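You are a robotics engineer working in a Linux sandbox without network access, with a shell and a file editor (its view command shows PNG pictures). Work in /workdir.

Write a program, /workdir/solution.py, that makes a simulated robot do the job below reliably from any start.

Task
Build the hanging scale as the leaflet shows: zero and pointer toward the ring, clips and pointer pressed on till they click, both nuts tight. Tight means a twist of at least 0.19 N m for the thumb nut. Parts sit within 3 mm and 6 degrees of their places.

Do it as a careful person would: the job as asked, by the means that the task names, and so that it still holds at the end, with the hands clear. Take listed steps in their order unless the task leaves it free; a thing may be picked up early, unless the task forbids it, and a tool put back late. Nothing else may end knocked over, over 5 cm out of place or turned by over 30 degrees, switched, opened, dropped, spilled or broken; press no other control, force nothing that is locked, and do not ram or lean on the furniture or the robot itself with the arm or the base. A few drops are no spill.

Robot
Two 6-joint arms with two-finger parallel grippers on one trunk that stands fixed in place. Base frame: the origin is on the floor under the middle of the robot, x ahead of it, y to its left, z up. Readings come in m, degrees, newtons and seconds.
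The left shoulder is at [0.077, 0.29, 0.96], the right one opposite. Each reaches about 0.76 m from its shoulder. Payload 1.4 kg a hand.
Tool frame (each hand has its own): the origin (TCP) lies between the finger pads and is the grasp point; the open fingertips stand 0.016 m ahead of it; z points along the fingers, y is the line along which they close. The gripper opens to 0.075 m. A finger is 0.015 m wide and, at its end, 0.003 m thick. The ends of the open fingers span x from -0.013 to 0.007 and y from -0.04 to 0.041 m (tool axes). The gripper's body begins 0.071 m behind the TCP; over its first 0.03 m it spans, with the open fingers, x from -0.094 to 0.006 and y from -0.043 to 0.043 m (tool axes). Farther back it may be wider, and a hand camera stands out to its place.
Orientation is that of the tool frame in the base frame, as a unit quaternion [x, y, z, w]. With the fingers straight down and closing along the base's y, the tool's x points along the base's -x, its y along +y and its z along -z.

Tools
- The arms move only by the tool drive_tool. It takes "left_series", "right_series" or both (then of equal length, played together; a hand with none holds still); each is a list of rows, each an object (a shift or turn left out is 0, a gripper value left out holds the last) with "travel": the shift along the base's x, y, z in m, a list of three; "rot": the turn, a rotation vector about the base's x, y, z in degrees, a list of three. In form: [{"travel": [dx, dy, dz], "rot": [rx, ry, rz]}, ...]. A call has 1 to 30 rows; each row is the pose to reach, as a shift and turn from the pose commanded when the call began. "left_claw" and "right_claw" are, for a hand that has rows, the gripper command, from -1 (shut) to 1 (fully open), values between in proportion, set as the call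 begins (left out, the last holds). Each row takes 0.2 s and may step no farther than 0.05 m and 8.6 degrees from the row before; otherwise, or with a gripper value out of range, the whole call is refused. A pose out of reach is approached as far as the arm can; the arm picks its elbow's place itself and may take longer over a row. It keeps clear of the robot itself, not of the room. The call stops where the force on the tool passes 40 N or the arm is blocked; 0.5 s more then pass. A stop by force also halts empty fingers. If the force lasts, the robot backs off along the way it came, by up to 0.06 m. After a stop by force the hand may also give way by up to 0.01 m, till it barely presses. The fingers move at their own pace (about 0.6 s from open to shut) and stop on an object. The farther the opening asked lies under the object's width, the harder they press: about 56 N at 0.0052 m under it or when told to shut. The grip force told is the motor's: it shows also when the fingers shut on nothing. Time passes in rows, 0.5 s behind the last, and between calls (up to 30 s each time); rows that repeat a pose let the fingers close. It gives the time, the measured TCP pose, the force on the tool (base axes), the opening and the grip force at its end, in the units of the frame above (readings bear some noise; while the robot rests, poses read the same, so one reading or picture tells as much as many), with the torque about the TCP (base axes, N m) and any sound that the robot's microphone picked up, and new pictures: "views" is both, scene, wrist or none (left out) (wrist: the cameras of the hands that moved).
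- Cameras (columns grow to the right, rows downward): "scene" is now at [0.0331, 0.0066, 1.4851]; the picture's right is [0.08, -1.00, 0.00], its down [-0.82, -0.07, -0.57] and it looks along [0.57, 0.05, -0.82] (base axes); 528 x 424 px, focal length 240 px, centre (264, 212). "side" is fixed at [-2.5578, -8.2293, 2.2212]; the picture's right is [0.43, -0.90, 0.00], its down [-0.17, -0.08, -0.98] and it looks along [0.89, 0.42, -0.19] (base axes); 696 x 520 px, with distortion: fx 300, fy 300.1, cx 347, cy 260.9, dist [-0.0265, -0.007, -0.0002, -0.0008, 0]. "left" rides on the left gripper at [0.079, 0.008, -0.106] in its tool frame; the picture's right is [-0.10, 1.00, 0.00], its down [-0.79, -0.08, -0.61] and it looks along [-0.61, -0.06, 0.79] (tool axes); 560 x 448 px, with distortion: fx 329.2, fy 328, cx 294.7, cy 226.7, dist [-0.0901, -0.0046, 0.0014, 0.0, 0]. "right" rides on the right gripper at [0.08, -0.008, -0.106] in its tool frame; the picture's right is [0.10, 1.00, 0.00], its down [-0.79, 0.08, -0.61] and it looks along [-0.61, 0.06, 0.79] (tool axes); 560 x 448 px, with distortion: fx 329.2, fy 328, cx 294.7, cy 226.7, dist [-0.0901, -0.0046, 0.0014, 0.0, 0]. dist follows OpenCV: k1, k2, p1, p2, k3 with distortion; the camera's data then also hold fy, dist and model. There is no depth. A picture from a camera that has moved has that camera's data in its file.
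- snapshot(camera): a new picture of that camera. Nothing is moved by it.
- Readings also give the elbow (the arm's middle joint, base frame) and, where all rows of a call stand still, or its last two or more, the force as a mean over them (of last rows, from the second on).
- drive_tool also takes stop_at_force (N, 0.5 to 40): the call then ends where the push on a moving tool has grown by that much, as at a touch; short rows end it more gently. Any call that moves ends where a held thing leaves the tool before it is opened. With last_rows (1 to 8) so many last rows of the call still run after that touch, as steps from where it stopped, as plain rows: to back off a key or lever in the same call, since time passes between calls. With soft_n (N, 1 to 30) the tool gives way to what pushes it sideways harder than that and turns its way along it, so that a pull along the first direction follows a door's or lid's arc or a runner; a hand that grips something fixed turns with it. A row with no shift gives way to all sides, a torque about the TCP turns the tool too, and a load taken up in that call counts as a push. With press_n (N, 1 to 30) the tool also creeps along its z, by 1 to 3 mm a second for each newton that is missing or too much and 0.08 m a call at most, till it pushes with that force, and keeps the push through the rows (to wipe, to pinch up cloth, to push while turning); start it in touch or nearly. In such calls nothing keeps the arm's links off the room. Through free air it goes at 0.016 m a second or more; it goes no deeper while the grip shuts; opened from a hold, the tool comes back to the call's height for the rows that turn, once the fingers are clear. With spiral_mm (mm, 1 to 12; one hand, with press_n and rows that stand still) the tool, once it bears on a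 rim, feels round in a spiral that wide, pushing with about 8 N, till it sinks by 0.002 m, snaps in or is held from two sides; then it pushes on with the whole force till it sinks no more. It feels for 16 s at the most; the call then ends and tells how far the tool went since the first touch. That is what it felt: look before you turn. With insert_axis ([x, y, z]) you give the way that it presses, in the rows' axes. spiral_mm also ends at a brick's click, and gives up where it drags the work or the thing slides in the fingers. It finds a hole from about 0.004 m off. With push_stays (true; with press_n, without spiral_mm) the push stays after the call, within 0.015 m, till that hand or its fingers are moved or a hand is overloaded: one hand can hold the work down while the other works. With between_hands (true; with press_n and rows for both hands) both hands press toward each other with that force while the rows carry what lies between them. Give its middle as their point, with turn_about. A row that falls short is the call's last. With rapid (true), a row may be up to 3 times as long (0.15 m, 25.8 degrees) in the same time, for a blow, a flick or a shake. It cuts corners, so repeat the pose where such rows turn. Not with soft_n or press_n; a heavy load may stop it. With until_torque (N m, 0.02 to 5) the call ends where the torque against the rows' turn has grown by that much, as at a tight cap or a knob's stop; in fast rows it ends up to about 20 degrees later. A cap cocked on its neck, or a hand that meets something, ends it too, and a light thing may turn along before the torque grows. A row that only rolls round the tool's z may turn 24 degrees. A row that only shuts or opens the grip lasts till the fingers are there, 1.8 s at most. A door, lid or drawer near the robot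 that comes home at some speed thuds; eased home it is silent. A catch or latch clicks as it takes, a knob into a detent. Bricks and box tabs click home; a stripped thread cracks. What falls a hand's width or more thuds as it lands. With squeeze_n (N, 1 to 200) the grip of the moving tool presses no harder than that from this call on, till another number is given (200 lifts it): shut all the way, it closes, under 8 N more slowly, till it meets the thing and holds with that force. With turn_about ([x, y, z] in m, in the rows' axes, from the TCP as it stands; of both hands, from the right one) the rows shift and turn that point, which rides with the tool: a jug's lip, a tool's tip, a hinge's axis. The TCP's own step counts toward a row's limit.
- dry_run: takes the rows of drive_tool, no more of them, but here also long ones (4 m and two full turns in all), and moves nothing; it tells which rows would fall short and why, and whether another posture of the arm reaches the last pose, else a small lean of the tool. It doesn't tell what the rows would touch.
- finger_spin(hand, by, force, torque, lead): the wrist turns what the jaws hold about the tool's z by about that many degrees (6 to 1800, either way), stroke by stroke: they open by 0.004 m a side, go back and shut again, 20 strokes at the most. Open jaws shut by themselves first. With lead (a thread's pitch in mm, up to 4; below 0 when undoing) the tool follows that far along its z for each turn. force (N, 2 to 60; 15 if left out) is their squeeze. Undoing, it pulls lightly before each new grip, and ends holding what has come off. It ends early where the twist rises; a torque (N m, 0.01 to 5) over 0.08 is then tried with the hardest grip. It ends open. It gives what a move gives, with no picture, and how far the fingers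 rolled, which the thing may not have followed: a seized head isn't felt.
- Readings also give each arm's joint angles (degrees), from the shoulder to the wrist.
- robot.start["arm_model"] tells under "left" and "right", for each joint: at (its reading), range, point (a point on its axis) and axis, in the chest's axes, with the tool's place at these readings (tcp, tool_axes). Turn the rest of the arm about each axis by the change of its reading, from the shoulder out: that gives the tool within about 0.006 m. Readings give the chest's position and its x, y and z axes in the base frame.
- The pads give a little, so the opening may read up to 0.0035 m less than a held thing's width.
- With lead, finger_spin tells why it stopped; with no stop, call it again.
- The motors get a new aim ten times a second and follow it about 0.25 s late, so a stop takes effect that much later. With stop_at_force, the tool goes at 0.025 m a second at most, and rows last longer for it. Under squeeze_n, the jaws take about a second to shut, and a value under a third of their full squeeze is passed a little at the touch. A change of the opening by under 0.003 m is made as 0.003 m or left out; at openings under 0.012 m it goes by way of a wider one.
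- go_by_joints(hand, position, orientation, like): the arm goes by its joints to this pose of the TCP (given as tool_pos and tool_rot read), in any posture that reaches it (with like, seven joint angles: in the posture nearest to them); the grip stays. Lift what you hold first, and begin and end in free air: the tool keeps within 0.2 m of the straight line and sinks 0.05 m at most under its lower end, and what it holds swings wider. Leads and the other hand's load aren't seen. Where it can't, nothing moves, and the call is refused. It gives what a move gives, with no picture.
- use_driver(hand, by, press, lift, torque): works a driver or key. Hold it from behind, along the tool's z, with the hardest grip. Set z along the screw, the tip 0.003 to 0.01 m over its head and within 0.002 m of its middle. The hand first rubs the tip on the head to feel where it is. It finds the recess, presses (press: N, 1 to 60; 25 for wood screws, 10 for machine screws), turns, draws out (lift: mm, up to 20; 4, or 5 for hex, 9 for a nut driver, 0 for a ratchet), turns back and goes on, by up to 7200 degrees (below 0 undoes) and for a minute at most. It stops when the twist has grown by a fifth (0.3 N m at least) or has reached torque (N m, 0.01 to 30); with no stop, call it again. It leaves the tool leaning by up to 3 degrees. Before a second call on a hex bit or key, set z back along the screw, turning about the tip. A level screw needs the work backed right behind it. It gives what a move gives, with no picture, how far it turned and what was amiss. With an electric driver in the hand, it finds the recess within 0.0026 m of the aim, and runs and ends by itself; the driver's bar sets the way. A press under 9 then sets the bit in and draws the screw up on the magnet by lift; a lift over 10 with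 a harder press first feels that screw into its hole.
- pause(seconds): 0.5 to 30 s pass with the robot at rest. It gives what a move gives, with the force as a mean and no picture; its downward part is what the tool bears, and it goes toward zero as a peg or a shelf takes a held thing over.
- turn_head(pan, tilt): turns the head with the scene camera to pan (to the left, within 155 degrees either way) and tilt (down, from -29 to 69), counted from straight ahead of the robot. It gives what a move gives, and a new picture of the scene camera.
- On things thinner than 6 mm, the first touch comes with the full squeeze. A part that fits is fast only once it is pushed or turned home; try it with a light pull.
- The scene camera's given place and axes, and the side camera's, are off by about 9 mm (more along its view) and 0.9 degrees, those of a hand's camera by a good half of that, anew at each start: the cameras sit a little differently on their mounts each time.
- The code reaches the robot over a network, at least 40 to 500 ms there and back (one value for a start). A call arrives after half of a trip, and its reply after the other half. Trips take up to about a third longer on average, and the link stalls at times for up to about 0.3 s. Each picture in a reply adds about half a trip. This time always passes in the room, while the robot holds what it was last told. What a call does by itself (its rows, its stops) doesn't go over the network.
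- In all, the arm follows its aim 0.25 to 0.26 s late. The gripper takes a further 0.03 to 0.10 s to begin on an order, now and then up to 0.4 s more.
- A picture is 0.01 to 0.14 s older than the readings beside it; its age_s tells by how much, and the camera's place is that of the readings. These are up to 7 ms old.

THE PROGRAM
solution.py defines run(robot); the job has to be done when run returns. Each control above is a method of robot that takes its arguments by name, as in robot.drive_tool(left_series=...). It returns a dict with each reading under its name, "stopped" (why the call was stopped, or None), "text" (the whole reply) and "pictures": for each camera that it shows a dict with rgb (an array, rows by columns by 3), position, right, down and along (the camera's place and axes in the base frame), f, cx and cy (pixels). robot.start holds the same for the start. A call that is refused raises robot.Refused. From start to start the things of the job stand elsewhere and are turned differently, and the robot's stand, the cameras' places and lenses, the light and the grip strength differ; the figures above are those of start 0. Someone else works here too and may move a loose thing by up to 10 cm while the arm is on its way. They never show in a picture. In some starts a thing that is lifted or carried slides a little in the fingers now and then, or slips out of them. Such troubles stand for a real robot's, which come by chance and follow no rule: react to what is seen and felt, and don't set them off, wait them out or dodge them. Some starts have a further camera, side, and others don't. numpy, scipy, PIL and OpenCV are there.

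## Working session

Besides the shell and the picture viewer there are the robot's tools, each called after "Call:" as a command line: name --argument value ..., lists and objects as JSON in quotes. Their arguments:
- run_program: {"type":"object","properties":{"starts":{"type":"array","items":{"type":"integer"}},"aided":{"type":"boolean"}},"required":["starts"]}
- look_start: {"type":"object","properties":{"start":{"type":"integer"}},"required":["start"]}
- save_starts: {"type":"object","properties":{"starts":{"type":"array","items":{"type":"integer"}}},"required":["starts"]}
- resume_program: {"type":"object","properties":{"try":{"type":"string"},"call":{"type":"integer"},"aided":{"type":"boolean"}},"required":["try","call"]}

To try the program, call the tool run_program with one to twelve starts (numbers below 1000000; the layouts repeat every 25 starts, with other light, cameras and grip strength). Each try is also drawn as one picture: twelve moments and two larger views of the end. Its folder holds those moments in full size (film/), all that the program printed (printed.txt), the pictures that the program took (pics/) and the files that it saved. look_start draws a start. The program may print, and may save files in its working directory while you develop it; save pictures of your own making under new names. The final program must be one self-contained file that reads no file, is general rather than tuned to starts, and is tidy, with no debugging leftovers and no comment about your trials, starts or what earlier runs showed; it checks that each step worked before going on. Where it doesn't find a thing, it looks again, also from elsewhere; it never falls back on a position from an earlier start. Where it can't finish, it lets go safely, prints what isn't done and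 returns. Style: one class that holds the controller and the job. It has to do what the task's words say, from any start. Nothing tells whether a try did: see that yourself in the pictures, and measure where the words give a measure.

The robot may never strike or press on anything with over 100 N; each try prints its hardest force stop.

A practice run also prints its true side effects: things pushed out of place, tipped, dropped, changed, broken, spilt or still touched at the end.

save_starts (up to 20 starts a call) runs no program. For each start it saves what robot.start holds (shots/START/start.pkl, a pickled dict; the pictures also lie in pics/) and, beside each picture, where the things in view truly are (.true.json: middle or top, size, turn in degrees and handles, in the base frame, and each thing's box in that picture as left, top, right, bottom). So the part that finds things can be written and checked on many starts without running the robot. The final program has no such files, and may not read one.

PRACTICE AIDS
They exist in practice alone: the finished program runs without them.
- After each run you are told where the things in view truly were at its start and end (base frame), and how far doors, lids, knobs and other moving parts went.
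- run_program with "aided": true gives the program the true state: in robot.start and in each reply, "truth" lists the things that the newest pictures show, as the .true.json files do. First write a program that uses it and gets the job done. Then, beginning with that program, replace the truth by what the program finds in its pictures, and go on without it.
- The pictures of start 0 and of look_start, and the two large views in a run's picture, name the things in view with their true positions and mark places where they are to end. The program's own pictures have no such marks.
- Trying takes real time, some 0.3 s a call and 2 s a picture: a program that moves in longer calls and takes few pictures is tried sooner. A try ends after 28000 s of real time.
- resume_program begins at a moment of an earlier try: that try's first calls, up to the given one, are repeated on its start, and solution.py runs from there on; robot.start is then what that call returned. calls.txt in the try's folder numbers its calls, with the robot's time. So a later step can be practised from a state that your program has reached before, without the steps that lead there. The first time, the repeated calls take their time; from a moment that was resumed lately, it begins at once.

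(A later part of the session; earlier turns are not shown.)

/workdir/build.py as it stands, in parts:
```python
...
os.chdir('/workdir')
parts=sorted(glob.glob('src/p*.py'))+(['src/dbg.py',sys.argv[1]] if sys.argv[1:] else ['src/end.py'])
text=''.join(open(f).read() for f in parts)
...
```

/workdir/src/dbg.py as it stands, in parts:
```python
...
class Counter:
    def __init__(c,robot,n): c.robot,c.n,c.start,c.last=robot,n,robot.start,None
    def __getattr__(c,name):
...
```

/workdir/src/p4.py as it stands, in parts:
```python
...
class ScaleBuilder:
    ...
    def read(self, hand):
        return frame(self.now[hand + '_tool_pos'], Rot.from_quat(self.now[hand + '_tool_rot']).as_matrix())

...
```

```bash
cd /workdir && python - <<'E'
s=open('src/dbg.py').read()
s=s.replace("c.robot,c.n,c.start,c.last=robot,n,robot.start,None","c.robot,c.n,c.start,c.last,c.Refused=robot,n,robot.start,None,robot.Refused")
open('src/dbg.py','w').write(s)
E
cat src/p4.py src/p7.py
```

```text
# ---------------------------------------------------------------- the robot and its job

SIGHT = np.array([-np.sin(19 * DEG), 0, np.cos(19 * DEG)])  # from a hand's camera, clear of the fingertips
LOOKS = np.array([turn('z', way) @ turn('y', -pitch) @ DOWN @ turn('z', roll)
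                  for way in range(-90, 91, 15) for pitch in range(-20, 51, 10) for roll in (-50, -25, 0, 25, 50)])
PRODS = np.array([turn('z', way) @ turn('y', -pitch) @ DOWN @ turn('z', roll) for way in range(-45, 46, 15)
                  for pitch in (0, 15, 30, 40, 47, 52, 56, 60) for roll in range(-90, 91, 30)])
JOINT_DOUBT = np.array([0.6, 0.6, 0.6, 3.5, 2, 3]) * DEG
CHAIN = np.eye(6) + np.pad(np.tril(np.ones((3, 3)), -1), (1, 2))  # a link's pitch takes in the errors of those before it
AHEAD = frame((0.33, 0, 0.05)) @ DOWN  # from an arm's root: about here its readings tell the tool's place best
SHUT, SPARE = 4 * MM, 11 * MM  # the opening for looking, and how much wider than a part the fingers come down
GAZE = unit(np.array([-0.079, 0, 0.116]))  # from a hand's camera to its fingertips
SPINS = frame(0.019 * UP) @ turn('z', np.arange(0, -360, -7.5)) @ DOWN @ frame(-TIP)  # tool poses on a nut, clockwise
STROKES = (16, 12, 8, 6)  # how many of them a stroke may go through
PITCH, THREAD = 1 * MM, 5.8 * MM
SNUG, TIGHT = 0.2, 0.32  # N m; a nut needs 0.19
SKEW = {'hook bar': 1.3, 'hanger': 1.3, 'dial': 2.5, 'pointer': 2.5}  # degrees past which a part is turned true again
NUDGES = frame(np.array([(0, 0, 0)] * 3 + [(1, 0, 0), (-0.5, 0.9, 0), (-0.5, -0.9, 0), (0, 0, 0), (0, 0, 0)]) * MM)
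STOPOVER, CLEARING = 4, 3  # the costs of putting a part down on the way, and of moving one out of the way
CHART = MAP_CORNER + CELL * np.stack(np.meshgrid(*[np.arange(1.5, n, 4) for n in MAP_SIZE], indexing='ij'), -1)


class Mishap(Exception):
    """A step went wrong in a way that another try may mend."""


class ScaleBuilder:
    def __init__(self, robot):
        self.robot, self.now, self.heard = robot, robot.start, ''
        self.given_root, self.root, self.given_mount, self.mount, self.finger_fit, self.offsets = {}, {}, {}, {}, {}, {}
        for hand in HANDS:
            joints = robot.start['arm_model'][hand]['point']
            self.root[hand] = self.given_root[hand] = np.array([*joints[0][:2], joints[1][2]]) + robot.start['chest position']
            self.mount[hand] = self.given_mount[hand] = inv(self.read(hand)) @ make_view(robot.start['pictures'][hand])['read']
            self.offsets[hand] = np.zeros(6)
        self.bench = 0.74  # a bench's usual height, till it is measured
        self.things, self.marks, self.sightings, self.views, self.site = [], [], [], [], None
        self.edge, self.tall, self.home = np.float32(CHART[[0, 0, -1, -1], [0, -1, -1, 0]]), np.zeros(MAP_SIZE, bool), None
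        self.top, self.unseen = np.ones((2, *CHART.shape[:2]), bool)
        self.counts = {material: np.zeros(CHART.shape[:2]) for material in ('bench', 'wood', 'paper')}
        self.grasps, self.seats = {kind: make_grasps(kind) for kind in PINCHES}, {}

    # ------------------------------------------------------------ where things are

    def read(self, hand):
        return frame(self.now[hand + '_tool_pos'], Rot.from_quat(self.now[hand + '_tool_rot']).as_matrix())

    def opening(self, hand):
        return self.now[hand + '_grip_width']

    def angles(self, hand, reading):
        return arm_angles(self.given_root[hand], reading)[0]

    def corrected(self, hand, reading):
        return arm_pose(self.root[hand], self.angles(hand, reading) + self.offsets[hand])

    def as_read(self, hand, T):
        return arm_pose(self.given_root[hand], arm_angles(self.root[hand], T)[0] - self.offsets[hand])

    def tool(self, hand):
        return self.corrected(hand, self.read(hand))

    def add(self, kind, T):
        self.things.append(dict(kind=kind, T=T, hand=None, hold=None, seat=None, misses=0))
        return self.things[-1]

    def all(self, kind):
        return [thing for thing in self.things if thing['kind'] == kind]

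    @property
    def case(self):
        return self.all('case')[0]

    def loose(self):
        return [thing for thing in self.things if thing['kind'] in SEATS and thing['seat'] is None]

    def forget(self, thing):
        self.things = [t for t in self.things if t is not thing]

    def pose(self, thing):
        if thing['hand']:
            return self.tool(thing['hand']) @ thing['hold']
        return thing['T'] if thing['seat'] is None else self.pose(self.case) @ thing['seat']

    def carried(self, thing):
        return thing['hand'] or thing['seat'] is not None and self.case['hand']

    def terrain(self, without=(), caution=1):
        """The heights of all that stands on the bench; with caution, also of what may stand there."""
        standing = [t for t in self.things if not self.carried(t)
                    and not any(t is w or w['kind'] == 'case' and t['seat'] is not None for w in without)]
        unknown = max([0] + [POINTS[kind][:, 2].max() + 0.008 for kind, n in KIT.items() if len(self.all(kind)) < n])
        H = height_map([(SHAPES[t['kind']], self.pose(t)) for t in standing], self.bench + caution * unknown)
        H[self.tall] = self.bench + caution * 0.25
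        return H

    # ------------------------------------------------------------ moving

    def call(self, name, **arguments):
        self.now = getattr(self.robot, name)(**arguments)
        self.heard += ''.join(line for line in self.now['text'].splitlines() if line.startswith('heard'))
        return self.now

    def strain(self, hand, T):
        """How awkward tool poses are for an arm; inf where it can't take them."""
        q, stretch = arm_angles(self.root[hand], T)
        way, upper, fore, pitch, swing, roll = np.moveaxis(np.degrees(q - self.offsets[hand]), -1, 0)
        wrist, roll = np.abs(fore - pitch - 13.8), np.abs(roll)
        can = (stretch < 0.513) & (upper - fore > 14) & (upper - fore < 145) & (wrist < 85) & (roll < 115)
        ahead = (T[..., 0, :3] @ BULK.T).min(-1) + T[..., 0, 3]  # of the robot's own body
        can &= (np.abs(swing) < 75) & (np.abs(way) < 95) & (ahead > 0.183)
        excess = (stretch - 0.45) / 0.04, (roll - 95) / 18, (wrist - 72) / 12, (0.25 - stretch) / 0.05, (0.205 - ahead) / 0.015
        cost = sum(np.maximum(x, 0) ** 2 for x in excess)
        return np.where(can, cost, np.inf)

    def within_reach(self, hand, T):
        """Poses drawn in toward the shoulder as far as the elbow needs."""
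        q = arm_angles(self.root[hand], T)[0]
        lack = np.maximum(14 * DEG - (q[..., 1] - q[..., 2]), 0) / 2
        q[..., 1] += lack
        q[..., 2] -= lack
        return arm_pose(self.root[hand], q)

    def drive(self, hand, path, opening=None, **options):
        """Leads the tool through true poses. Tells whether it went on to the end."""
        goals = self.as_read(hand, np.array(path))
        if opening is not None:
            options[hand + '_claw'] = float(np.clip(opening / 0.0375 - 1, -1, 1))
        for i in range(0, len(goals), 30):
            steps = gap(self.read(hand), goals[i:i + 30])
            rows = [dict(travel=s[:3].tolist(), rot=np.degrees(s[3:]).tolist()) for s in steps]
            if self.call('drive_tool', **{hand + '_series': rows}, **options)['stopped']:
                return False
        return True

    def straight(self, start, goal, step=0.025):
        x = gap(start, goal)
        n = int(max(length(x[:3]) / step, length(x[3:]) / (5 * DEG))) + 1
        x = np.outer(np.arange(1, n + 1) / n, x)
        return frame(start[:3, 3] + x[:, :3], Rot.from_rotvec(x[:, 3:]).as_matrix() @ start[:3, :3])

    def swing(self, hand, start, goal, step):
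        """A path on which all joints turn evenly."""
        a, b = arm_angles(self.root[hand], np.array([start, goal]))[0]
        fine = arm_pose(self.root[hand], np.linspace(a, b, 41))
        x = gap(fine[:-1], fine[1:])
        rows = np.r_[0, np.cumsum(np.maximum(length(x[:, :3]) / step, length(x[:, 3:]) / (6.5 * DEG)))]
        u = np.interp(np.linspace(0, rows[-1], int(rows[-1]) + 2), rows, np.linspace(0, 1, 41))
        return arm_pose(self.root[hand], a + u[:, None] * (b - a))

    def slide_to(self, hand, goal, step=0.025, **options):
        return self.drive(hand, self.within_reach(hand, self.straight(self.tool(hand), goal, step)), **options)

    def settle(self, hand, goal, close=0.5 * MM, tries=4):
        """Goes straight to a pose, and corrects till the readings agree."""
        for _ in range(tries):
            x = gap(self.tool(hand), goal)
            if length(x[:2]) < close and abs(x[2]) < 1.5 * close and length(x[3:]) < close / 0.06:
                break
            self.slide_to(hand, goal)

    def load(self, hand):
        """Points of what a hand carries, in its tool's frame."""
        to_tool = inv(self.tool(hand))
        return [carry(to_tool @ self.pose(t), FLESH[t['kind']]) for t in self.things if self.carried(t) == hand]

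    def travel(self, hand, goal, opening=None):
        """Goes to a pose through free air: up as far as needed, over, and down."""
        H, start, load = cv2.dilate(self.terrain(), disc(8)), self.tool(hand), self.load(hand)
        points = np.vstack([gripper_points(w) for w in {self.opening(hand), opening or self.opening(hand)}] + load)
        step = 0.022 if load else 0.035
        for level in min(start[2, 3], goal[2, 3]) + np.arange(0, 0.2, 0.012):
            a, b = [raised(T, max(0, level - T[2, 3])) for T in (start, goal)]
            over = self.swing(hand, *self.within_reach(hand, np.array([a, b])), step)
            if clearance(H, self.swing(hand, over[0], over[-1], 0.008), points).min() > 0.014:
                break
        up = self.straight(start, a, step) if a[2, 3] > start[2, 3] + MM else over[:0]
        down = [b, *self.straight(b, goal, step)] if b[2, 3] > goal[2, 3] + MM else []
        if not self.drive(hand, self.within_reach(hand, np.array([*up, *over, *down, goal])), opening):
            self.slide_to(hand, raised(self.tool(hand), 0.03))
            raise Mishap('the arm met something on its way, or lost its load')

    def park(self, hand, lift=0):
        side = np.sign(self.root[hand][1])
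        rest = frame(self.root[hand] + (0.17, side * 0.13, lift)) @ turn('z', side * 35) @ DOWN
        if length(gap(self.tool(hand), rest)[:3]) > 0.025:
            self.travel(hand, rest)

    def make_way(self, hand):
        self.park(HANDS[1 - HANDS.index(hand)])

    # ------------------------------------------------------------ looking

    def look(self, hand):
        """A view from a hand's camera, or from the head's if there is no hand."""
        view = make_view(self.robot.snapshot(camera=hand or 'scene')['pictures'][hand or 'scene'])
        view.update(hand=hand)
        if hand:
            view.update(fingers=finger_solids(hand, self.opening(hand)), reading=view['read'] @ inv(self.given_mount[hand]))
        return view

    def camera(self, view):
        return self.corrected(view['hand'], view['reading']) @ self.mount[view['hand']] if view['hand'] else view['read']

    def scenery(self, view, without=()):
        """All that a view may show, as solids with their poses in the camera's frame. The fingers come first."""
        to_camera = inv(self.camera(view))
        scene = [(view['fingers'], inv(self.mount[view['hand']]))] if view['hand'] else []
        return scene + [(SHAPES[t['kind']], to_camera @ self.pose(t)) for t in self.things if not any(t is w for w in without)]

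    def see(self, view, thing, errors, search=0, guess=None):
        """Fits a thing to a view; errors is what doubt() takes. The pose found is in the base frame."""
        C, T = self.camera(view), self.pose(thing) if guess is None else guess
        seated = [t for t in self.things if t['seat'] is not None] if thing['kind'] == 'case' else []
        solids = SHAPES[thing['kind']] + [s for t in seated for s in moved(SHAPES[t['kind']], t['seat'])]
        others = self.scenery(view, [thing] + seated)
        found = fit(view, solids, inv(C) @ T, doubt(T, *errors), others, (8, 5, 3, 2) if search > 10 else (4, 3, 2), search)
        headed = HEADINGS[thing['kind']](view, found['T']) if thing['kind'] in HEADINGS and errors[3] >= 2 else None
        if headed is not None:
            found = fit(view, solids, headed, doubt(T, 1, errors[1] / 2, errors[2] / 2, 2), others, (4, 3, 2))
        return dict(found, seen=found['T'], T=C @ found['T'], headed=headed is not None)

    def vantages(self, hand, target, distance):
        """Tool poses from which a hand's camera sees a point, and their costs."""
        way = target - self.root[hand]
        tools = turn('z', np.degrees(np.arctan2(way[1], way[0]))) @ LOOKS
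        tools[:, :3, 3] = target - tools[:, :3, :3] @ (self.mount[hand][:3, 3] + distance * SIGHT)
        cost = self.strain(hand, tools) + 6 * (1 + (tools[:, :3, :3] @ SIGHT)[:, 2])
        tools, cost = tools[np.isfinite(cost)], cost[np.isfinite(cost)]
        free = clearance(cv2.dilate(self.terrain(), disc(12)), tools, gripper_points(SHUT)) > 0.02
        return tools[free], cost[free]

    def look_at(self, hand, target, distance, unlike=(), novelty=1.5):
        """A view of a point with shut fingers, from a posture unlike those of the given views; None if there is none."""
        tools, cost = self.vantages(hand, np.array(target), distance)
        if not len(tools):
            return None
        earlier = [self.angles(hand, view['reading']) for view in unlike if view['hand'] == hand]
        if earlier:
            q = arm_angles(self.root[hand], tools)[0]
            cost = cost - novelty * length((q[:, None] - earlier) * (2, 2, 2, 2, 2, 1)).min(1)
        self.make_way(hand)
        self.travel(hand, tools[cost.argmin()], SHUT)
        return self.look(hand)

    # ------------------------------------------------------------ learning the errors of the arms and cameras

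    def find_fingers(self, view):
        """Tells from the open fingers how a hand's camera truly sits."""
        hand = view['hand']
        given = self.given_mount[hand]
        A = np.kron(np.eye(2), given[:3, :3])
        A[:3, 3:] = np.cross(given[:3, 3], given[:3, :3].T).T
        spread = A @ np.diag(np.square([0.004, 0.004, 0.005, 0.006, 0.006, 0.006])) @ A.T
        found = max((fit(view, view['fingers'], inv(given), spread, (), (10, 6, 4, 3, 2), 40, frame(UP * z) @ inv(given))
                     for z in (-0.008, 0, 0.008)), key=lambda found: found['share'])
        if found['share'] > 0.65:
            self.finger_fit[hand], self.mount[hand] = found, inv(found['T'])
        return hand in self.finger_fit

    def mark_case(self, height):
        """Begins to use the case, where it stands this high over the bench, as a mark to measure the arms by."""
        self.marks.append(dict(height=height, place=np.r_[self.case['T'][:2, 3], heading(self.case['T']) * DEG]))

    def note_case(self, view, found):
        noise = 4 * found['cov'] + doubt(found['T'], 0.8, 0.8, 0.2, 0.2)
        self.sightings.append(dict(hand=view['hand'], q=self.angles(view['hand'], view['reading']), seen=found['seen'],
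                                   weight=np.linalg.inv(np.linalg.cholesky(noise)), mark=len(self.marks) - 1))

    def calibrate(self):
        """Finds the errors of the arms and cameras, the bench's height and the marks that agree with all sightings."""
        side, mark, q, seen, weight = [np.array([HANDS.index(s[k]) if k == 'hand' else s[k] for s in self.sightings])
                                       for k in ('hand', 'mark', 'q', 'seen', 'weight')]
        given, places = np.array([self.given_root[h] for h in HANDS]), np.array([m['place'] for m in self.marks])
        fingers = np.array([self.finger_fit[h]['T'] for h in HANDS])
        slack = np.array([np.linalg.cholesky(2 * self.finger_fit[h]['cov']) for h in HANDS])
        heights, ahead = np.array([m['height'] for m in self.marks]), arm_angles(np.zeros(3), AHEAD)[0]

        def unpack(x):
            arms, place = x[:30].reshape(2, 15), places + x[31:].reshape(-1, 3) * (0.01, 0.01, 0.05)
            offsets, bench = (arms[:, :6] * JOINT_DOUBT) @ CHAIN.T, self.bench + 0.01 * x[30]
            roots = given + AHEAD[:3, 3] - arm_pose(np.zeros(3), ahead + offsets)[:, :3, 3] + 3 * MM * arms[:, 6:9]
            mounts = inv(fingers @ twist((slack @ arms[:, 9:, None])[..., 0]))
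            marks = frame(np.c_[place[:, :2], bench + heights]) @ turn('z', np.degrees(place[:, 2]))
            return offsets, roots, mounts, bench, place, marks

        def misses(x):
            offsets, roots, mounts, _, _, marks = unpack(x)
            miss = untwist(inv(arm_pose(roots[side], q + offsets[side]) @ mounts[side] @ seen) @ marks[mark])
            miss = (weight @ miss[..., None])[..., 0]
            return np.r_[(miss / (1 + (miss ** 2).mean(1, keepdims=True) / 3) ** 0.4).ravel(), x[:30], x[30:] / 10]

        *arms, self.bench, place, marks = unpack(least_squares(misses, np.zeros(31 + places.size), max_nfev=25).x)
        self.offsets, self.root, self.mount = [dict(zip(HANDS, x)) for x in arms]
        self.case['T'] = marks[-1]
        for m, p in zip(self.marks, place):
            m['place'] = p

    # ------------------------------------------------------------ taking, putting and drawing things

    def grip(self, hand, opening):
        self.drive(hand, [self.tool(hand)] * 2, opening)

    def lift(self, hand, height):
        self.settle(hand, raised(self.tool(hand), height), 2 * MM, 2)

    def lower(self, hand, goal, beyond):
        """Goes slowly down to a pose and tries to go beyond, so as to bear lightly on what it meets. Gives the height left."""
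        end = raised(goal, -beyond)
        self.drive(hand, self.within_reach(hand, np.array([*self.straight(self.tool(hand), end, 0.004), end])))
        return self.tool(hand)[2, 3] - goal[2, 3]

    def press(self, hand, force, depth, **options):
        """Lets the tool creep straight down, through about that depth of free air, till it bears with a force."""
        self.drive(hand, [self.tool(hand)] * min(5 + int(depth / 0.0016), 30), press_n=force, insert_axis=[0, 0, -1], **options)

    def seek(self, thing):
        """Takes a close look at a loose part, and searches for it if it is no longer there."""
        kind = thing['kind']
        if kind == 'case':
            return self.seek_case()
        self.forget(thing)
        self.glance(middle(kind, thing['T']), 0.19 + 0.4 * np.ptp(POINTS[kind], axis=0).max())
        self.find(kind)
        thing.update(T=self.things[-1]['T'])
        self.things[-1], self.views = thing, []

    def seek_case(self):
        """Looks for the case about where it was, from above, and then from elsewhere."""
        case, ground = self.case, self.ground([self.case])
        for distance in (0.3, 0.36, 0.4, 0.33):
            view = self.glance(middle('case', case['T']), distance)
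            guesses = [T for _, poses in self.spot(view, 'case', ground, [case])[:1] for T in poses[0] @ turn('z', [0, 180])] if view else []
            guesses = [case['T']] * bool(view) + [T for T in guesses if T[:3, 0] @ case['T'][:3, 0] > 0]
            fits = [self.see(view, case, (12, 12, 6, 8), 40, T @ turn('z', spin)) for T in guesses for spin in (0, 7, -7)]
            found = max(fits, key=lambda found: found['share'], default=dict(share=0))
            if found['share'] > 0.5:
                case['T'], self.views = found['T'], []
                return
        raise RuntimeError('the case is lost from sight')

    def spy(self, hand, thing, errors, search):
        """Corrects the pose of a thing on the bench by a picture from where the hand is. Tells whether it showed."""
        if thing['kind'] in ROUND:
            thing['T'], errors = self.resting(thing), (errors[0], 0.3, 0.3, errors[3])
        found = self.see(self.look(hand), thing, errors, search)
        if found['share'] > 0.5:
            poses = alike(thing['kind'], found['T'])
            thing['T'] = poses[length(gap(poses, thing['T'])[:, 3:]).argmin()]
        return found['share'] > 0.5

    def reckon(self, thing, height):
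        """Takes a held thing to be at this height, on the same line of sight from the hand's camera."""
        T, tool = self.pose(thing), self.tool(thing['hand'])
        sight = T[:3, 3] - (tool @ self.mount[thing['hand']])[:3, 3]
        thing['hold'] = inv(tool) @ frame(sight * (height - T[2, 3]) / min(sight[2], -0.03)) @ T

    def check_hold(self, thing, view, play=1.5 * MM):
        """Corrects how a thing sits in the fingers by a view. Tells whether it is still there."""
        hand, T = thing['hand'], self.pose(thing)
        lean = 1 if thing['kind'] in ('dial', 'cover') else 0.05
        found = self.see(view, thing, (0.3, 0.3, lean, 0.5))
        if found['share'] < 0.95 * thing['share']:
            found = max(found, self.see(view, thing, (2, 1.5, lean, 2), 8), key=lambda f: f['share'] + 0.06 * (f is found))
        if found['share'] < {'clip': 0, 'nut': 0.5}.get(thing['kind'], 0.8 * thing['share']):
            pivot = self.tool(hand) @ frame(TIP - 3 * MM * UP)
            turns = np.vstack([turn('y', [0, 6, -6, 15, -15]), turn('z', [5, -5])])
            tries = [self.see(view, thing, (3, 3, 5, 4), 16, guess) for guess in pivot @ turns @ inv(pivot) @ T]
            found = max([found] + tries, key=lambda f: f['share'] + 0.1 * (f is found))
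        if found['share'] > 0.35:
            thing.update(hold=inv(self.tool(hand)) @ found['T'], share=max(found['share'], 0.6))
            shift = found['T'][:3, 3] - T[:3, 3]
            if length(np.cross(shift, unit(T[:3, 3] - self.camera(view)[:3, 3]))) < play and thing['kind'] != 'cover':
                self.reckon(thing, T[2, 3])
        return found['share'] > 0.35 and self.opening(hand) > 0.7 * MM

    def take(self, thing, hand, grasp):
        """Picks a thing up. Tells whether it is in the hand; if not, its place has been looked at anew."""
        kind = thing['kind']
        G, width = self.grasps[kind]['tool'][grasp], self.grasps[kind]['width'][grasp]
        self.make_way(hand)
        self.travel(hand, raised(thing['T'] @ G, 0.035), width + SPARE)
        if not self.spy(hand, thing, (8, 6, 8, 6) if kind == 'bridge' else (8, 2, 1, 5), 30):
            self.seek(thing)
            return False
        if np.isinf(self.handling(kind, self.resting(thing)[None], self.terrain([thing]))[0, HANDS.index(hand), grasp]):
            return False
        self.settle(hand, raised(thing['T'] @ G, 0.016), MM, 2)
        self.spy(hand, thing, (2, 1.5, 1, 2), 8)
        self.settle(hand, raised(thing['T'] @ G, 0.014), MM, 2)
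        left = self.lower(hand, thing['T'] @ G, (1 if kind in ROUND + ('case', 'bridge') else 4) * MM)
        if left < 3.5 * MM:
            self.grip(hand, 0)
            if -4.5 * MM < self.opening(hand) - width < 2 * MM:
                tips = carry(self.tool(hand), gripper_points(width))[:, 2].min() - carry(thing['T'], POINTS[kind])[:, 2].min()
                thing.update(hand=hand, hold=inv(self.tool(hand)) @ raised(thing['T'], min(tips, 0)), share=1.0, grasp=grasp)
                self.lift(hand, 0.03)
                if self.check_hold(thing, self.look(hand), 4 * MM):
                    return True
                self.lower(hand, thing['T'] @ G, 0)
                thing.update(hand=None)
        self.grip(hand, width + SPARE)
        self.lift(hand, 0.04)
        self.seek(thing)
        self.shun(thing, grasp)
        return False

    def shun(self, thing, grasp):
        """Makes a grasp that has failed, and those like it, dearer."""
        tools = self.grasps[thing['kind']]['tool']
        thing['misses'] = thing['misses'] + 2.0 * (length(gap(tools, tools[grasp]) * (1, 1, 1, 0.02, 0.02, 0.02)) < 0.007)

    def ease(self, hand, left, beyond):
        """Takes back most of the push that lower() left."""
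        self.slide_to(hand, raised(self.tool(hand), np.clip(left + beyond - 1.5 * MM, 0, 0.012)))

    def let_go(self, thing):
        """Opens the fingers as far as there is room, and draws them off upward."""
        hand, tool = thing['hand'], self.tool(thing['hand'])
        thing.update(T=self.pose(thing), hand=None)
        H, widths = cv2.dilate(self.terrain(), disc(1)), self.opening(hand) + np.array([18, 14, 11, 8]) * MM
        width = next((w for w in widths if clearance(H, raised(tool, 3 * MM)[None], gripper_points(w))[0] > 0), widths[-1])
        self.grip(hand, max(width, 13 * MM))
        self.drive(hand, self.within_reach(hand, self.straight(self.tool(hand), raised(self.tool(hand), 0.032), 0.006)))

    def put(self, thing, goal):
        """Puts what a hand holds down on the bench."""
        hand, kind = thing['hand'], thing['kind']
        tool = goal @ self.grasps[kind]['tool'][thing['grasp']]
        hover = (0.035 if kind == 'case' else 0.015) + max(self.bench - carry(tool @ thing['hold'], POINTS[kind])[:, 2].min(), 0)
        self.travel(hand, raised(tool, hover))
        if self.check_hold(thing, self.look(hand)):
            held = tool @ thing['hold']
            x = gap(held, goal) * (1 if kind in ROUND else (1, 1, 0, 0, 0, 1))
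            tool = self.within_reach(hand, frame(held[:3, 3]) @ twist(x) @ frame(-held[:3, 3]) @ tool)
        self.settle(hand, raised(tool, hover - 0.005), 1.5 * MM)
        left = self.lower(hand, tool, 4 * MM)
        self.ease(hand, left, 4 * MM)
        if kind == 'case':
            self.settle(hand, raised(tool, max(left, 0)), 1.5 * MM, 3)
        self.let_go(thing)
        thing['T'] = goal
        if not self.spy(hand, thing, (6, 2, 1, 5), 20):
            self.seek(thing)

    def draw_near(self, thing):
        """Draws a part that can't be gripped where it lies to a better place, under a fingertip."""
        kind, H = thing['kind'], self.terrain([thing])
        ways = list(self.drags(thing))
        if not ways:
            raise RuntimeError(f'the {kind} is out of reach')
        hand, first, last, after, _ = min(ways, key=lambda way: way[4] + min(
            self.handling(kind, alike(kind, way[3])[::3], H).min(), 50 * self.reaches(middle(kind, way[3])[:2]).min()))
        before = thing['T']
        self.make_way(hand)
        self.travel(hand, raised(first, 0.025), 0)
        if self.spy(hand, thing, (8, 2, 1, 5), 30):
            shift = frame(middle(kind, thing['T']) - middle(kind, before))
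            self.settle(hand, self.within_reach(hand, raised(shift @ first, 0.008)), MM, 2)
            self.drive(hand, [self.tool(hand)] * 8, press_n=5, insert_axis=[0, 0, -1])
            start = self.tool(hand)
            self.drive(hand, self.straight(start, frame(last[:3, 3] - first[:3, 3]) @ start, 0.008), press_n=5, insert_axis=[0, 0, -1])
            self.lift(hand, 0.03)
            thing['T'] = after
        self.seek(thing)

    def fetch(self, thing, final, direct=True):
        """Gets a thing into a hand, in a grasp whose final cost is low. Not direct: puts it aside."""
        for _ in range(12):
            cost, hand, grasp, pose, goal = self.route(thing, final, direct)
            if np.isinf(cost):
                self.draw_near(thing)
                continue
            thing['T'] = pose
            if self.take(thing, hand, grasp):
                if goal is not None:
                    self.put(thing, goal)
                if goal is None or not direct:
                    return
        raise RuntimeError(f"the {thing['kind']} could not be picked up")

    def move_case(self, steps):
        """Clears a place on the bench where the arms can do these steps, and stands the case there."""
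        self.site = self.work_spot(steps)
        while way := [thing for thing in self.loose() if self.in_the_way(thing, self.site[None])[0]]:
            self.fetch(way[0], np.minimum(self.seating(way[0]['kind'], 0, self.site[None])[0].min(0), 20), False)
        for _ in range(4):
            self.fetch(self.case, self.handling('case', self.site[None], self.terrain([self.case]))[0])
            self.put(self.case, self.site)
            x = gap(self.case['T'], self.site)
            if length(x[:2]) < 0.008 and length(x[3:5]) < 1.5 * DEG and abs(x[5]) < 5 * DEG:
                break
        else:
            raise RuntimeError('the case could not be stood in its place')
        self.mark_case(0)
        for hand in HANDS:
            self.measure_arm(hand, 3)
        self.site = self.case['T']
```

```bash
cd /workdir && cat src/p8.py src/p6.py
```

```text
    # ------------------------------------------------------------ fitting the parts

    def check_case(self, view, spin=2):
        found = self.see(view, self.case, (3, 2, 0.5, spin), 8)
        if found['share'] < 0.55:
            found = max(found, self.see(view, self.case, (6, 3, 1, 2 * spin), 25), key=lambda found: found['share'])
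        if found['share'] > 0.35:
            self.case['T'] = found['T']
        return found['share'] > 0.35

    def offset(self, thing, seat, aside=False):
        """How a held part lies off its seat, by a picture that shows both. Unless it is aside, the cover hides the case's ears."""
        view = self.look(thing['hand'])
        if not self.check_hold(thing, view):
            raise Mishap(f"the {thing['kind']} has slipped")
        if not self.check_case(view, 0.02 if thing['kind'] == 'cover' and not aside else 2):
            raise Mishap('the case has moved')
        return gap(self.case['T'] @ seat, self.pose(thing))

    def aim(self, thing, seat, height, close):
        """Brings a held part to a height over its seat."""
        hand, size = thing['hand'], np.abs(POINTS[thing['kind']][:, :2]).max()
        for _ in range(5):
            x = np.r_[height * UP, 0, 0, 0] - self.offset(thing, seat)
            straight = length(x[3:5]) < 1.2 * DEG and abs(x[5]) * size < 1.5 * close
            if straight and length(x[:2]) < close and abs(x[2]) < 2 * MM:
                break
            goal = frame(x[:3]) @ self.tool(hand) if straight else raised(self.case['T'] @ seat, height) @ inv(thing['hold'])
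            self.settle(hand, goal, 0.7 * close, 3)

    def gauge(self, thing, seat):
        """Touches the cover's rim with a held nut, to learn just how high the nut is."""
        rim = frame((-0.026 * np.sign(seat[0, 3]), 0, RIM - seat[2, 3])) @ seat
        self.travel(thing['hand'], raised(self.case['T'] @ rim, 0.012) @ inv(thing['hold']))
        self.aim(thing, rim, 0.007, 1.5 * MM)
        self.press(thing['hand'], 3, 0.012)
        self.reckon(thing, self.pose(thing)[2, 3] - self.offset(thing, rim)[2])
        self.lift(thing['hand'], 0.008)

    def insert(self, thing, seat):
        """Lowers a held part onto its seat. Where it bears on a pin's top instead, it is aimed anew or felt into place."""
        hand, kind = thing['hand'], thing['kind']
        gates = np.array(GATES[kind]) * MM - seat[2, 3]
        top, gate = max(gates[0] + 0.01, 0.054 - seat[2, 3], 0.05 * (kind == 'bridge')), gates[0]
        for attempt, nudge in enumerate(NUDGES):
            if kind == 'cover':
                self.travel(hand, raised(self.case['T'] @ frame((0, 0.035 * (-1) ** attempt, 0)) @ seat, top) @ inv(thing['hold']))
                self.offset(thing, seat, True)
            elif not attempt:
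                self.travel(hand, raised(self.case['T'] @ seat, top) @ inv(thing['hold']))
                self.aim(thing, seat, top, 1.5 * MM)
            self.settle(hand, raised(self.case['T'] @ seat, gate + 4 * MM) @ inv(thing['hold']), MM, 2)
            self.aim(thing, seat @ nudge, gate + 4 * MM, 0.6 * MM)
            self.press(hand, 4, gate + 4 * MM)
            x = self.offset(thing, seat)
            if attempt % 2 and kind != 'nut' and x[2] > min(0.5 * gates[-1], 6 * MM) and length(x[:2]) < 4 * MM:
                self.press(hand, 7, 0, spiral_mm=3)
                x = self.offset(thing, seat)
            if length(x[:2]) > 4 * MM:
                gate = gates[0]
            elif x[2] < 0.5 * gates[-1]:
                return
            else:
                gate = gates[np.abs(gates - x[2]).argmin()]
                self.reckon(thing, self.pose(thing)[2, 3] + np.clip(gate - x[2], -3 * MM, 3 * MM) * (kind not in ('cover', 'nut')))
            self.lift(hand, gate + 4 * MM - x[2])
        raise Mishap(f'the {kind} does not go on')

    def snap(self, thing):
        """Presses a part home till it is heard to click."""
        for force in (14, 22, 30, 30):
            if 'snap' in self.heard or 'click' in self.heard:
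                break
            self.press(thing['hand'], force, 0.01)
        self.press(thing['hand'], 3, 0.005)
        if 'snap' not in self.heard and 'click' not in self.heard:
            raise Mishap(f"the {thing['kind']} does not click")

    def tighten(self, index):
        """Runs a nut down its stud stroke by stroke till it is snug, then slowly turns it tight."""
        seat, snug = SEATS['nut'][index], False
        nut = min(self.all('nut'), key=lambda nut: length(self.pose(nut)[:3, 3] - (self.case['T'] @ seat)[:3, 3]))
        cost = self.spinning(index, self.case['T'][None])[0]
        if np.isinf(cost.min()):
            raise RuntimeError('a nut is out of reach')
        k, span, first = np.unravel_index(cost.argmin(), cost.shape)
        hand, poses = HANDS[k], seat @ np.roll(SPINS, -first, 0)[:STROKES[span] + 1]
        self.make_way(hand)
        self.travel(hand, raised(self.case['T'] @ poses[0], 0.03), 0.038)
        for stroke in range(120):
            if (snug or stroke % 2 == 0) and not self.check_case(self.look(hand)):
                break
            if not stroke:
                self.settle(hand, raised(self.case['T'] @ poses[0], 0.018), MM, 2)
            self.settle(hand, self.case['T'] @ poses[0], MM, 2)
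            self.grip(hand, 0)
            if self.opening(hand) < 0.02:
                break
            path = seat @ turn('z', -np.arange(1.5, 16, 1.5)) @ inv(seat) @ poses[0] if snug else poses[1:]
            resisted = not self.drive(hand, self.case['T'] @ path, until_torque=TIGHT if snug else SNUG)
            turned = -gap(self.case['T'] @ poses[0], self.tool(hand))[5]
            nut['seat'] = raised(seat, max(nut['seat'][2, 3] - seat[2, 3] - PITCH * turned / (2 * np.pi), -THREAD))
            if snug and (resisted or self.now[hand + '_wrist_torque'][2] > TIGHT):
                nut.update(hand=hand, hold=inv(self.tool(hand)) @ self.pose(nut), seat=None)
                return self.release(nut, raised(seat, -THREAD))
            back = poses[round(turned / (7.5 * DEG))::-1]
            self.drive(hand, [self.tool(hand)] * 2 + list(self.case['T'] @ back), 0.036)
            snug = resisted
        self.grip(hand, 0.04)
        self.lift(hand, 0.04)
        raise Mishap('a nut is not tight')

    def seat_of(self, kind, index):
        """Where a part is to go in the case. A spring goes by the pins of the two bars as they truly lie."""
        seat = SEATS[kind][index]
        if kind == 'spring':
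            a, b = [carry(self.all(bar)[0]['seat'], (seat[0, 3], 0, 0)) for bar in ('hook bar', 'hanger')]
            seat = frame((*(a + b)[:2] / 2, seat[2, 3])) @ turn('z', np.degrees(np.arctan2(a[0] - b[0], b[1] - a[1])))
        return seat

    def release(self, thing, seat):
        """Lets a part go and looks, from several sides if need be, whether it sits in its place. Gives its heading's error."""
        hand, kind = thing['hand'], thing['kind']
        self.let_go(thing)
        thing['T'] = self.case['T'] @ seat
        for again in range(4):
            view = self.glance(middle(kind, thing['T']), 0.2 + 0.4 * np.ptp(POINTS[kind], axis=0).max()) if again else self.look(hand)
            if view and self.check_case(view):
                found = self.see(view, thing, (1.5, 0.3, 0.05, 2 if kind != 'cover' else 0.3), 6, self.case['T'] @ seat)
                x = gap(self.case['T'] @ seat, found['T'])
                if found['share'] > 0.5 and length(x[:2]) < 2.4 * MM and (found['headed'] or kind != 'dial'):
                    thing['seat'], self.views = inv(self.case['T']) @ found['T'], []
                    return x[5] / DEG
        self.seek(thing)
        raise Mishap(f'the {kind} is not in its place')

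    def straighten(self, thing, hand, grasp, seat):
        """Takes hold of a part on its pin again and turns it true."""
        kind = thing['kind']
        G, width = self.grasps[kind]['tool'][grasp], self.grasps[kind]['width'][grasp]
        self.make_way(hand)
        self.travel(hand, raised(self.pose(thing) @ G, 0.03), width + 8 * MM)
        for height in (0.016, 0.012):
            self.check_case(self.look(hand))
            self.settle(hand, raised(self.pose(thing) @ G, height), 0.7 * MM, 3)
        self.lower(hand, self.pose(thing) @ G, 0)
        self.grip(hand, 0)
        thing.update(hand=hand, hold=inv(self.tool(hand)) @ self.pose(thing), seat=None, share=0.8)
        for _ in range(2):
            error, axis = self.offset(thing, seat)[5] / DEG, frame(self.pose(thing)[:3, 3])
            self.settle(hand, axis @ turn('z', -error) @ inv(axis) @ self.tool(hand), 0.6 * MM, 2)

    def fit_part(self, kind, index):
        if np.isinf(self.seating(kind, index, self.case['T'][None]).min()):
            self.move_case([(kind, index)])
        final = self.seating(kind, index, self.case['T'][None])[0]
        thing = min((t for t in self.loose() if t['kind'] == kind), key=lambda t: self.route(t, final.min(0))[0])
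        self.fetch(thing, final.min(0))
        hand, grasp, self.heard = thing['hand'], thing['grasp'], ''
        seat = alike(kind, self.seat_of(kind, index))[final[:, HANDS.index(hand), grasp].argmin()]
        if kind == 'nut':
            self.gauge(thing, seat)
        self.insert(thing, seat)
        if kind in ('clip', 'pointer'):
            self.snap(thing)
        error = self.release(thing, seat)
        for _ in range(3):
            if abs(error) > SKEW.get(kind, 180):
                self.straighten(thing, hand, grasp, seat)
                error = self.release(thing, seat)
        if kind in SKEW and abs(error) > 5:
            raise RuntimeError(f'the {kind} does not sit straight')

    # ------------------------------------------------------------ the job

    def empty_hands(self):
        """Puts down what the hands hold. What has fallen out of them is looked for."""
        for thing in [t for t in self.things if t['hand']]:
            hand, kind = thing['hand'], thing['kind']
            self.lift(hand, 0.02)
            if self.opening(hand) < 0.7 * MM:
                T = self.pose(thing)
                thing.update(T=raised(T, self.ground([thing])[cells(T[:2, 3])] - T[2, 3]), hand=None)
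                self.seek(thing)
            elif kind == 'case':
                self.put(thing, self.site)
            else:
                k, grasp = HANDS.index(hand), thing['grasp']
                goals, costs = min(self.stopovers(kind, self.terrain()), key=lambda stop: stop[1][:, k, grasp].min())
                self.put(thing, goals[costs[:, k, grasp].argmin()])
                self.shun(thing, grasp)

    def persist(self, step, *arguments):
        """Does a step; after a mishap, gets things back in order and tries again."""
        for attempt in range(6):
            try:
                if attempt:
                    self.empty_hands()
                    self.seek_case()
                return step(*arguments)
            except Mishap as mishap:
                print(f'Trying again: {mishap}.')
        raise RuntimeError('a step failed again and again')

    def build(self):
        left = list(ORDER)
        try:
            self.survey()
            self.persist(self.move_case, ORDER)
            while left:
                self.persist(self.fit_part, *left[0])
                if left[0][0] == 'nut':
                    self.persist(self.tighten, left[0][1])
                left.pop(0)
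            print('The scale is built.')
        except (RuntimeError, Mishap, self.robot.Refused) as trouble:
            print(f'Stopped, as {trouble}. Not fitted:', ', '.join(kind for kind, _ in left))
        for step in (self.empty_hands, lambda: self.park('left'), lambda: self.park('right')):
            try:
                step()
            except (RuntimeError, Mishap, self.robot.Refused) as trouble:
                print(f'While clearing the hands, {trouble}.')

    # ------------------------------------------------------------ planning

    def room(self, kind, tools, H, spare):
        """The cost of the gripper's nearness to things, for tool poses (rows) of each grasp (columns); nan: not asked for."""
        cost, widths = np.full(tools.shape[:2], np.inf), self.grasps[kind]['width']
        tight, loose = cv2.dilate(H, disc(1)), cv2.dilate(H, disc(4))
        for width in np.unique(widths):
            points, asked = gripper_points(max(width + spare, 13 * MM)), np.isfinite(tools[..., 0, 0]) & (widths == width)
            asked[asked] = clearance(tight, tools[asked], points) > 0
            margin = clearance(loose, tools[asked], points - np.outer(points[:, 2] < -0.03, (0, 0, -0.006)))
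            cost[asked] = 1.5 * (margin < 0)
        return cost

    def handling(self, kind, poses, H):
        """The cost of taking or leaving a part in these poses, by pose, hand and grasp."""
        tools = poses[:, None] @ self.grasps[kind]['tool']
        cost = np.stack([np.maximum(self.strain(hand, tools), self.strain(hand, raised(tools, 0.02))) for hand in HANDS], 1)
        cost += (np.maximum(slant(tools, GAZE) - 55, 0)[:, None] / 20) ** 2 + self.grasps[kind]['cost'] / 2
        tools[np.isinf(cost).all(1) | (tools[..., 2, 2] > -0.5)] = np.nan
        cost += (np.abs(poses[:, None, None, 1, 3]) - 0.45).clip(0) / 0.1
        return cost + self.room(kind, tools, H, SPARE)[:, None]

    def seat_room(self, kind, seat):
        """The cost, apart from the arms, of each grasp for fitting a part; by its alike poses in the case."""
        place, before = frame((0.5, 0, 0)), ORDER[:[k for k, _ in ORDER].index(kind) + (kind in ('spring', 'clip', 'nut'))]
        H = height_map([(SHAPES['case'], place)] + [(SHAPES[k], place @ SEATS[k][i]) for k, i in before if (k, i) != (kind, seat)], 0)
        poses = alike(kind, SEATS[kind][seat])
        tools = poses[:, None] @ self.grasps[kind]['tool']
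        tilt = slant(tools, UP)
        cost = (np.maximum(slant(tools, GAZE) - 37, 0) / 8) ** 2 + (tilt / 25) ** 2 + self.grasps[kind]['cost'] / 2
        tools[tilt > 40] = np.nan
        return poses, cost + self.room(kind, place @ tools, H, 6 * MM)

    def seating(self, kind, seat, cases):
        """The cost of fitting a part, by the case's pose, the part's alike pose, hand and grasp."""
        if (kind, seat) not in self.seats:
            self.seats[kind, seat] = self.seat_room(kind, seat)
        poses, fixed = self.seats[kind, seat]
        i, g = np.nonzero(np.isfinite(fixed))
        tools, cost = cases[:, None] @ (poses[i] @ self.grasps[kind]['tool'][g]), np.full((len(cases), len(poses), 2, fixed.shape[1]), np.inf, np.float32)
        for k, hand in enumerate(HANDS):
            cost[:, i, k, g] = fixed[i, g] + 1.5 * self.strain(hand, raised(tools, 0.025))
        return cost

    def spinning(self, index, cases):
        """The cost of turning a nut on its stud, by the case's pose, hand, length of stroke and first pose."""
        strain = np.stack([self.strain(hand, cases[:, None] @ SEATS['nut'][index] @ SPINS) for hand in HANDS], 1)
        return np.stack([np.mean([np.roll(strain, -k, 2) for k in range(n + 1)], 0) + 16 / n - 1 for n in STROKES], 2)

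    def resting(self, thing):
        """A thing's pose, raised if it was seen lower than the bench. A round part is laid exactly on what is under it."""
        kind, T = thing['kind'], thing['T']
        if kind not in ROUND:
            return raised(T, max(0, self.bench - carry(T, POINTS[kind])[:, 2].min()))
        axis, centre = unit(T[:3, 2] * ((0, 0, 1) if abs(T[2, 2]) > 0.7 else (1, 1, 0))), middle(kind, T)
        T = frame(centre) @ twist(np.r_[0, 0, 0, np.cross(T[:3, 2], axis)]) @ frame(-centre) @ T
        floor = np.median(self.ground()[cells(footprint(kind, T))])
        sunk = floor - carry(T, POINTS[kind])[:, 2].min()
        return raised(T, sunk) if sunk > -7 * MM else thing['T']

    def inward(self):
        """For each square of the chart, how far it lies from the bench's edge."""
        return cv2.distanceTransform(np.uint8(self.top), cv2.DIST_L2, 3) * 4 * CELL

    def reaches(self, xy):
        return np.array([length(xy - self.root[hand][:2]) for hand in HANDS])

    def free_places(self, kind, rest, H):
        """Poses in which a part can be put down on the bench with room around it: some for each hand, some for both."""
        bare = np.uint8(self.bare & (H[cells(CHART)] < self.bench + MM))
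        inward, room = self.inward(), cv2.distanceTransform(bare, cv2.DIST_L2, 3) * 4 * CELL
        grid = CHART[::4, ::4][(inward[::4, ::4] > 0.045) & (self.reaches(CHART[::4, ::4]).min(0) < 0.58)]
        i, j = np.array(cells(grid[:, None] + footprint(kind, rest))) // 4
        free = (room[i, j].min(1) > 0.014) & (inward[i, j].min(1) > 0.02)
        merit, picked = np.minimum(room[i, j].min(1), 0.05) - 0.3 * (np.abs(grid[:, 1]) - 0.45).clip(0), np.zeros((0, 2))
        for most, reach in zip((4, 9, 14), (self.reaches(grid).max(0), *self.reaches(grid))):
            for xy in grid[free][np.argsort((0.3 * np.abs(reach - 0.39) - merit)[free])]:
                if len(picked) < most and (length(picked - xy) > 0.055).all():
                    picked = np.vstack([picked, xy])
        return frame(np.c_[picked, np.full(len(picked), self.bench)]) @ rest

    def stopovers(self, kind, H):
        """Poses on the bench where a part can change hands or grasps: each as its alike poses, and their handling costs."""
        H, stops = cv2.dilate(np.maximum(H, height_map([(SITE, self.site)], 0)), disc(2)), []
        for rest in rests(kind, 30)[:1 if kind == 'pinion' else None]:
            poses = np.array([alike(kind, T) for T in self.free_places(kind, rest, H)])
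            if len(poses):
                cost = self.handling(kind, poses.reshape(-1, 4, 4), H)
                stops += zip(poses, np.float32(cost).reshape(*poses.shape[:2], *cost.shape[1:]))
        return stops

    def route(self, thing, final, direct=True):
        """The first move of the best way to the final costs (by hand and grasp): its cost, hand, grasp, and the part's
        pose before and after; the last is None if the move is the final one."""
        kind, H = thing['kind'], self.terrain([thing])
        poses = alike(kind, self.resting(thing))
        first, via, straight = self.handling(kind, poses, H) + thing['misses'], final + np.inf, final + (0 if direct else np.inf)
        if kind != 'case' and (first + straight).min() > first.min() + final.min() + STOPOVER:
            stops = self.stopovers(kind, H)
            through = np.array([cost.min(0) for _, cost in stops]).reshape(-1, *final.shape)
            for _ in range(3 if kind in ROUND else 2):
                rest = (through + np.minimum(final, via)).min((1, 2)) + STOPOVER
                via = (through + rest[:, None, None]).min(0, initial=np.inf)
        total = first + np.minimum(straight, via)
        i, hand, grasp = np.unravel_index(total.argmin(), total.shape)
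        goal = None
        if via[hand, grasp] < straight[hand, grasp]:
            goals, costs = stops[(through[:, hand, grasp] + rest).argmin()]
            goal = goals[costs[:, hand, grasp].argmin()]
        return total.min(), HANDS[hand], grasp, poses[i], goal

    def in_the_way(self, thing, spots):
        """Whether a loose part lies too near to the scale, for each of some poses of the case."""
        x, y = np.abs((inv(spots) @ np.pad(footprint(thing['kind'], thing['T']), ((0, 0), (0, 2)), constant_values=1).T)[:, :2]).swapaxes(0, 1)
        return ((np.hypot(x, y) < 0.108) | (x < 0.03) & (y < 0.152) | (y < 0.032) & (x < 0.138)).any(1)

    def work_spot(self, steps):
        """The pose of the case on the bench that suits these steps best."""
        loose = self.loose()
        H = self.terrain(loose + [self.case])
        grid = CHART[::2, ::4][self.inward()[::2, ::4] > 0.06]
        grid = grid[(self.reaches(grid).min(0) < 0.52) & (self.reaches(grid).max(0) < 0.7)]
        spots = (frame(np.c_[grid, np.full(len(grid), self.bench)])[:, None] @ turn('z', np.arange(0, 360, 15))).reshape(-1, 4, 4)
        shape = np.vstack([POINTS['case']] + [carry(SEATS[kind][0], POINTS[kind]) for kind in ('hook bar', 'hanger')])
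        spots = spots[clearance(cv2.dilate(H, disc(7)), spots, shape[length(shape[:, :2]) > 0.084] + 0.5 * MM * UP) > 0]
        cost = CLEARING * sum((self.in_the_way(thing, spots) for thing in loose), np.zeros(len(spots)))
        for kind, seat in steps:
            takes = [self.handling(kind, alike(kind, self.resting(t)), H).min(0) for t in loose if t['kind'] == kind]
            take = takes[seat % len(takes)]
            take = np.minimum(take - min(take.min(), 99), STOPOVER + 2)
            for n in range(0, len(spots), 100):
                some = spots[n:n + 100]
                cost[n:n + 100] += np.minimum((self.seating(kind, seat, some) + take).min((1, 2, 3)), 99)
                if kind == 'nut':
                    stud = (some @ SEATS[kind][seat])[:, :2, 3]
                    overhang = cv2.distanceTransform(np.uint8(~self.top), cv2.DIST_L2, 3)[tuple(np.array(cells(stud)) // 4)] * 4 * CELL
                    cost[n:n + 100] += np.minimum(self.spinning(seat, some).min((1, 2, 3)), 30) + overhang / 0.02
        best = np.argsort(cost)[:400]
        cost = cost[best] + (self.handling('case', self.resting(self.case)[None], H) + self.handling('case', spots[best], H)).min((1, 2))
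        if not np.isfinite(cost.min(initial=np.inf)):
            raise RuntimeError('there is no place to work at')
        return spots[best[cost.argmin()]]

    def drags(self, thing):
        """Ways to draw a part along under a fingertip: hand, the tool's first and last pose, the part's pose after, cost."""
        kind, T = thing['kind'], self.resting(thing)
        H, own = cv2.dilate(self.terrain([thing]), disc(3)), height_map([(SHAPES[kind], T)], self.bench)
        points, tips = gripper_points(0), gripper_points(0)[gripper_points(0)[:, 2] > 0.011]
        handles = carry(T, np.unique([p[:3] for p in PINCHES[kind] + HANDLES.get(kind, [])], axis=0) * MM)
        handles[:, 2] = cv2.dilate(own, disc(3))[cells(handles[:, :2])]
        for hand in HANDS:
            for handle in handles[length(handles - self.root[hand]) < 0.8]:
                way = np.degrees(np.arctan2(*(handle - self.root[hand])[1::-1]))
                tools = turn('z', way) @ PRODS
                lows = tips @ np.swapaxes(tools[:, :3, :3], 1, 2)
                low = lows[..., 2] < lows[..., 2].min(1, keepdims=True) + MM
                tools[:, :3, 3] = handle - (lows * low[..., None]).sum(1) / low.sum(1)[:, None]
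                cost = self.strain(hand, tools) + (slant(tools, UP) / 45) ** 2
                tools, cost = tools[np.isfinite(cost)], cost[np.isfinite(cost)]
                free = (clearance(H, tools, points) > 0) & (clearance(own, tools, points) > -1.5 * MM)
                order = np.argsort(cost[free])[:12]
                tools, cost = tools[free][order], cost[free][order]
                for angle in np.radians(way + 180 + np.arange(-90, 91, 22.5)) if len(tools) else ():
                    step, after, at, ok = 0.015 * np.array([np.cos(angle), np.sin(angle), 0]), T, handle, np.ones(len(tools), bool)
                    for n in range(1, 11):
                        after, at, ends = trailed(kind, after, at, step), at + step, frame(n * step) @ tools
                        ok &= np.isfinite(self.strain(hand, ends)) & (clearance(H, ends, points) > 0)
                        if not ok.any() or H[cells(footprint(kind, after))].max() > T[2, 3] + 2 * MM or not self.on_bench(middle(kind, after), 0.06):
                            break
                        if n in (2, 4, 6, 8, 10):
                            yield hand, tools[ok][0], ends[ok][0], after, cost[ok][0] + 0.1 * n
```

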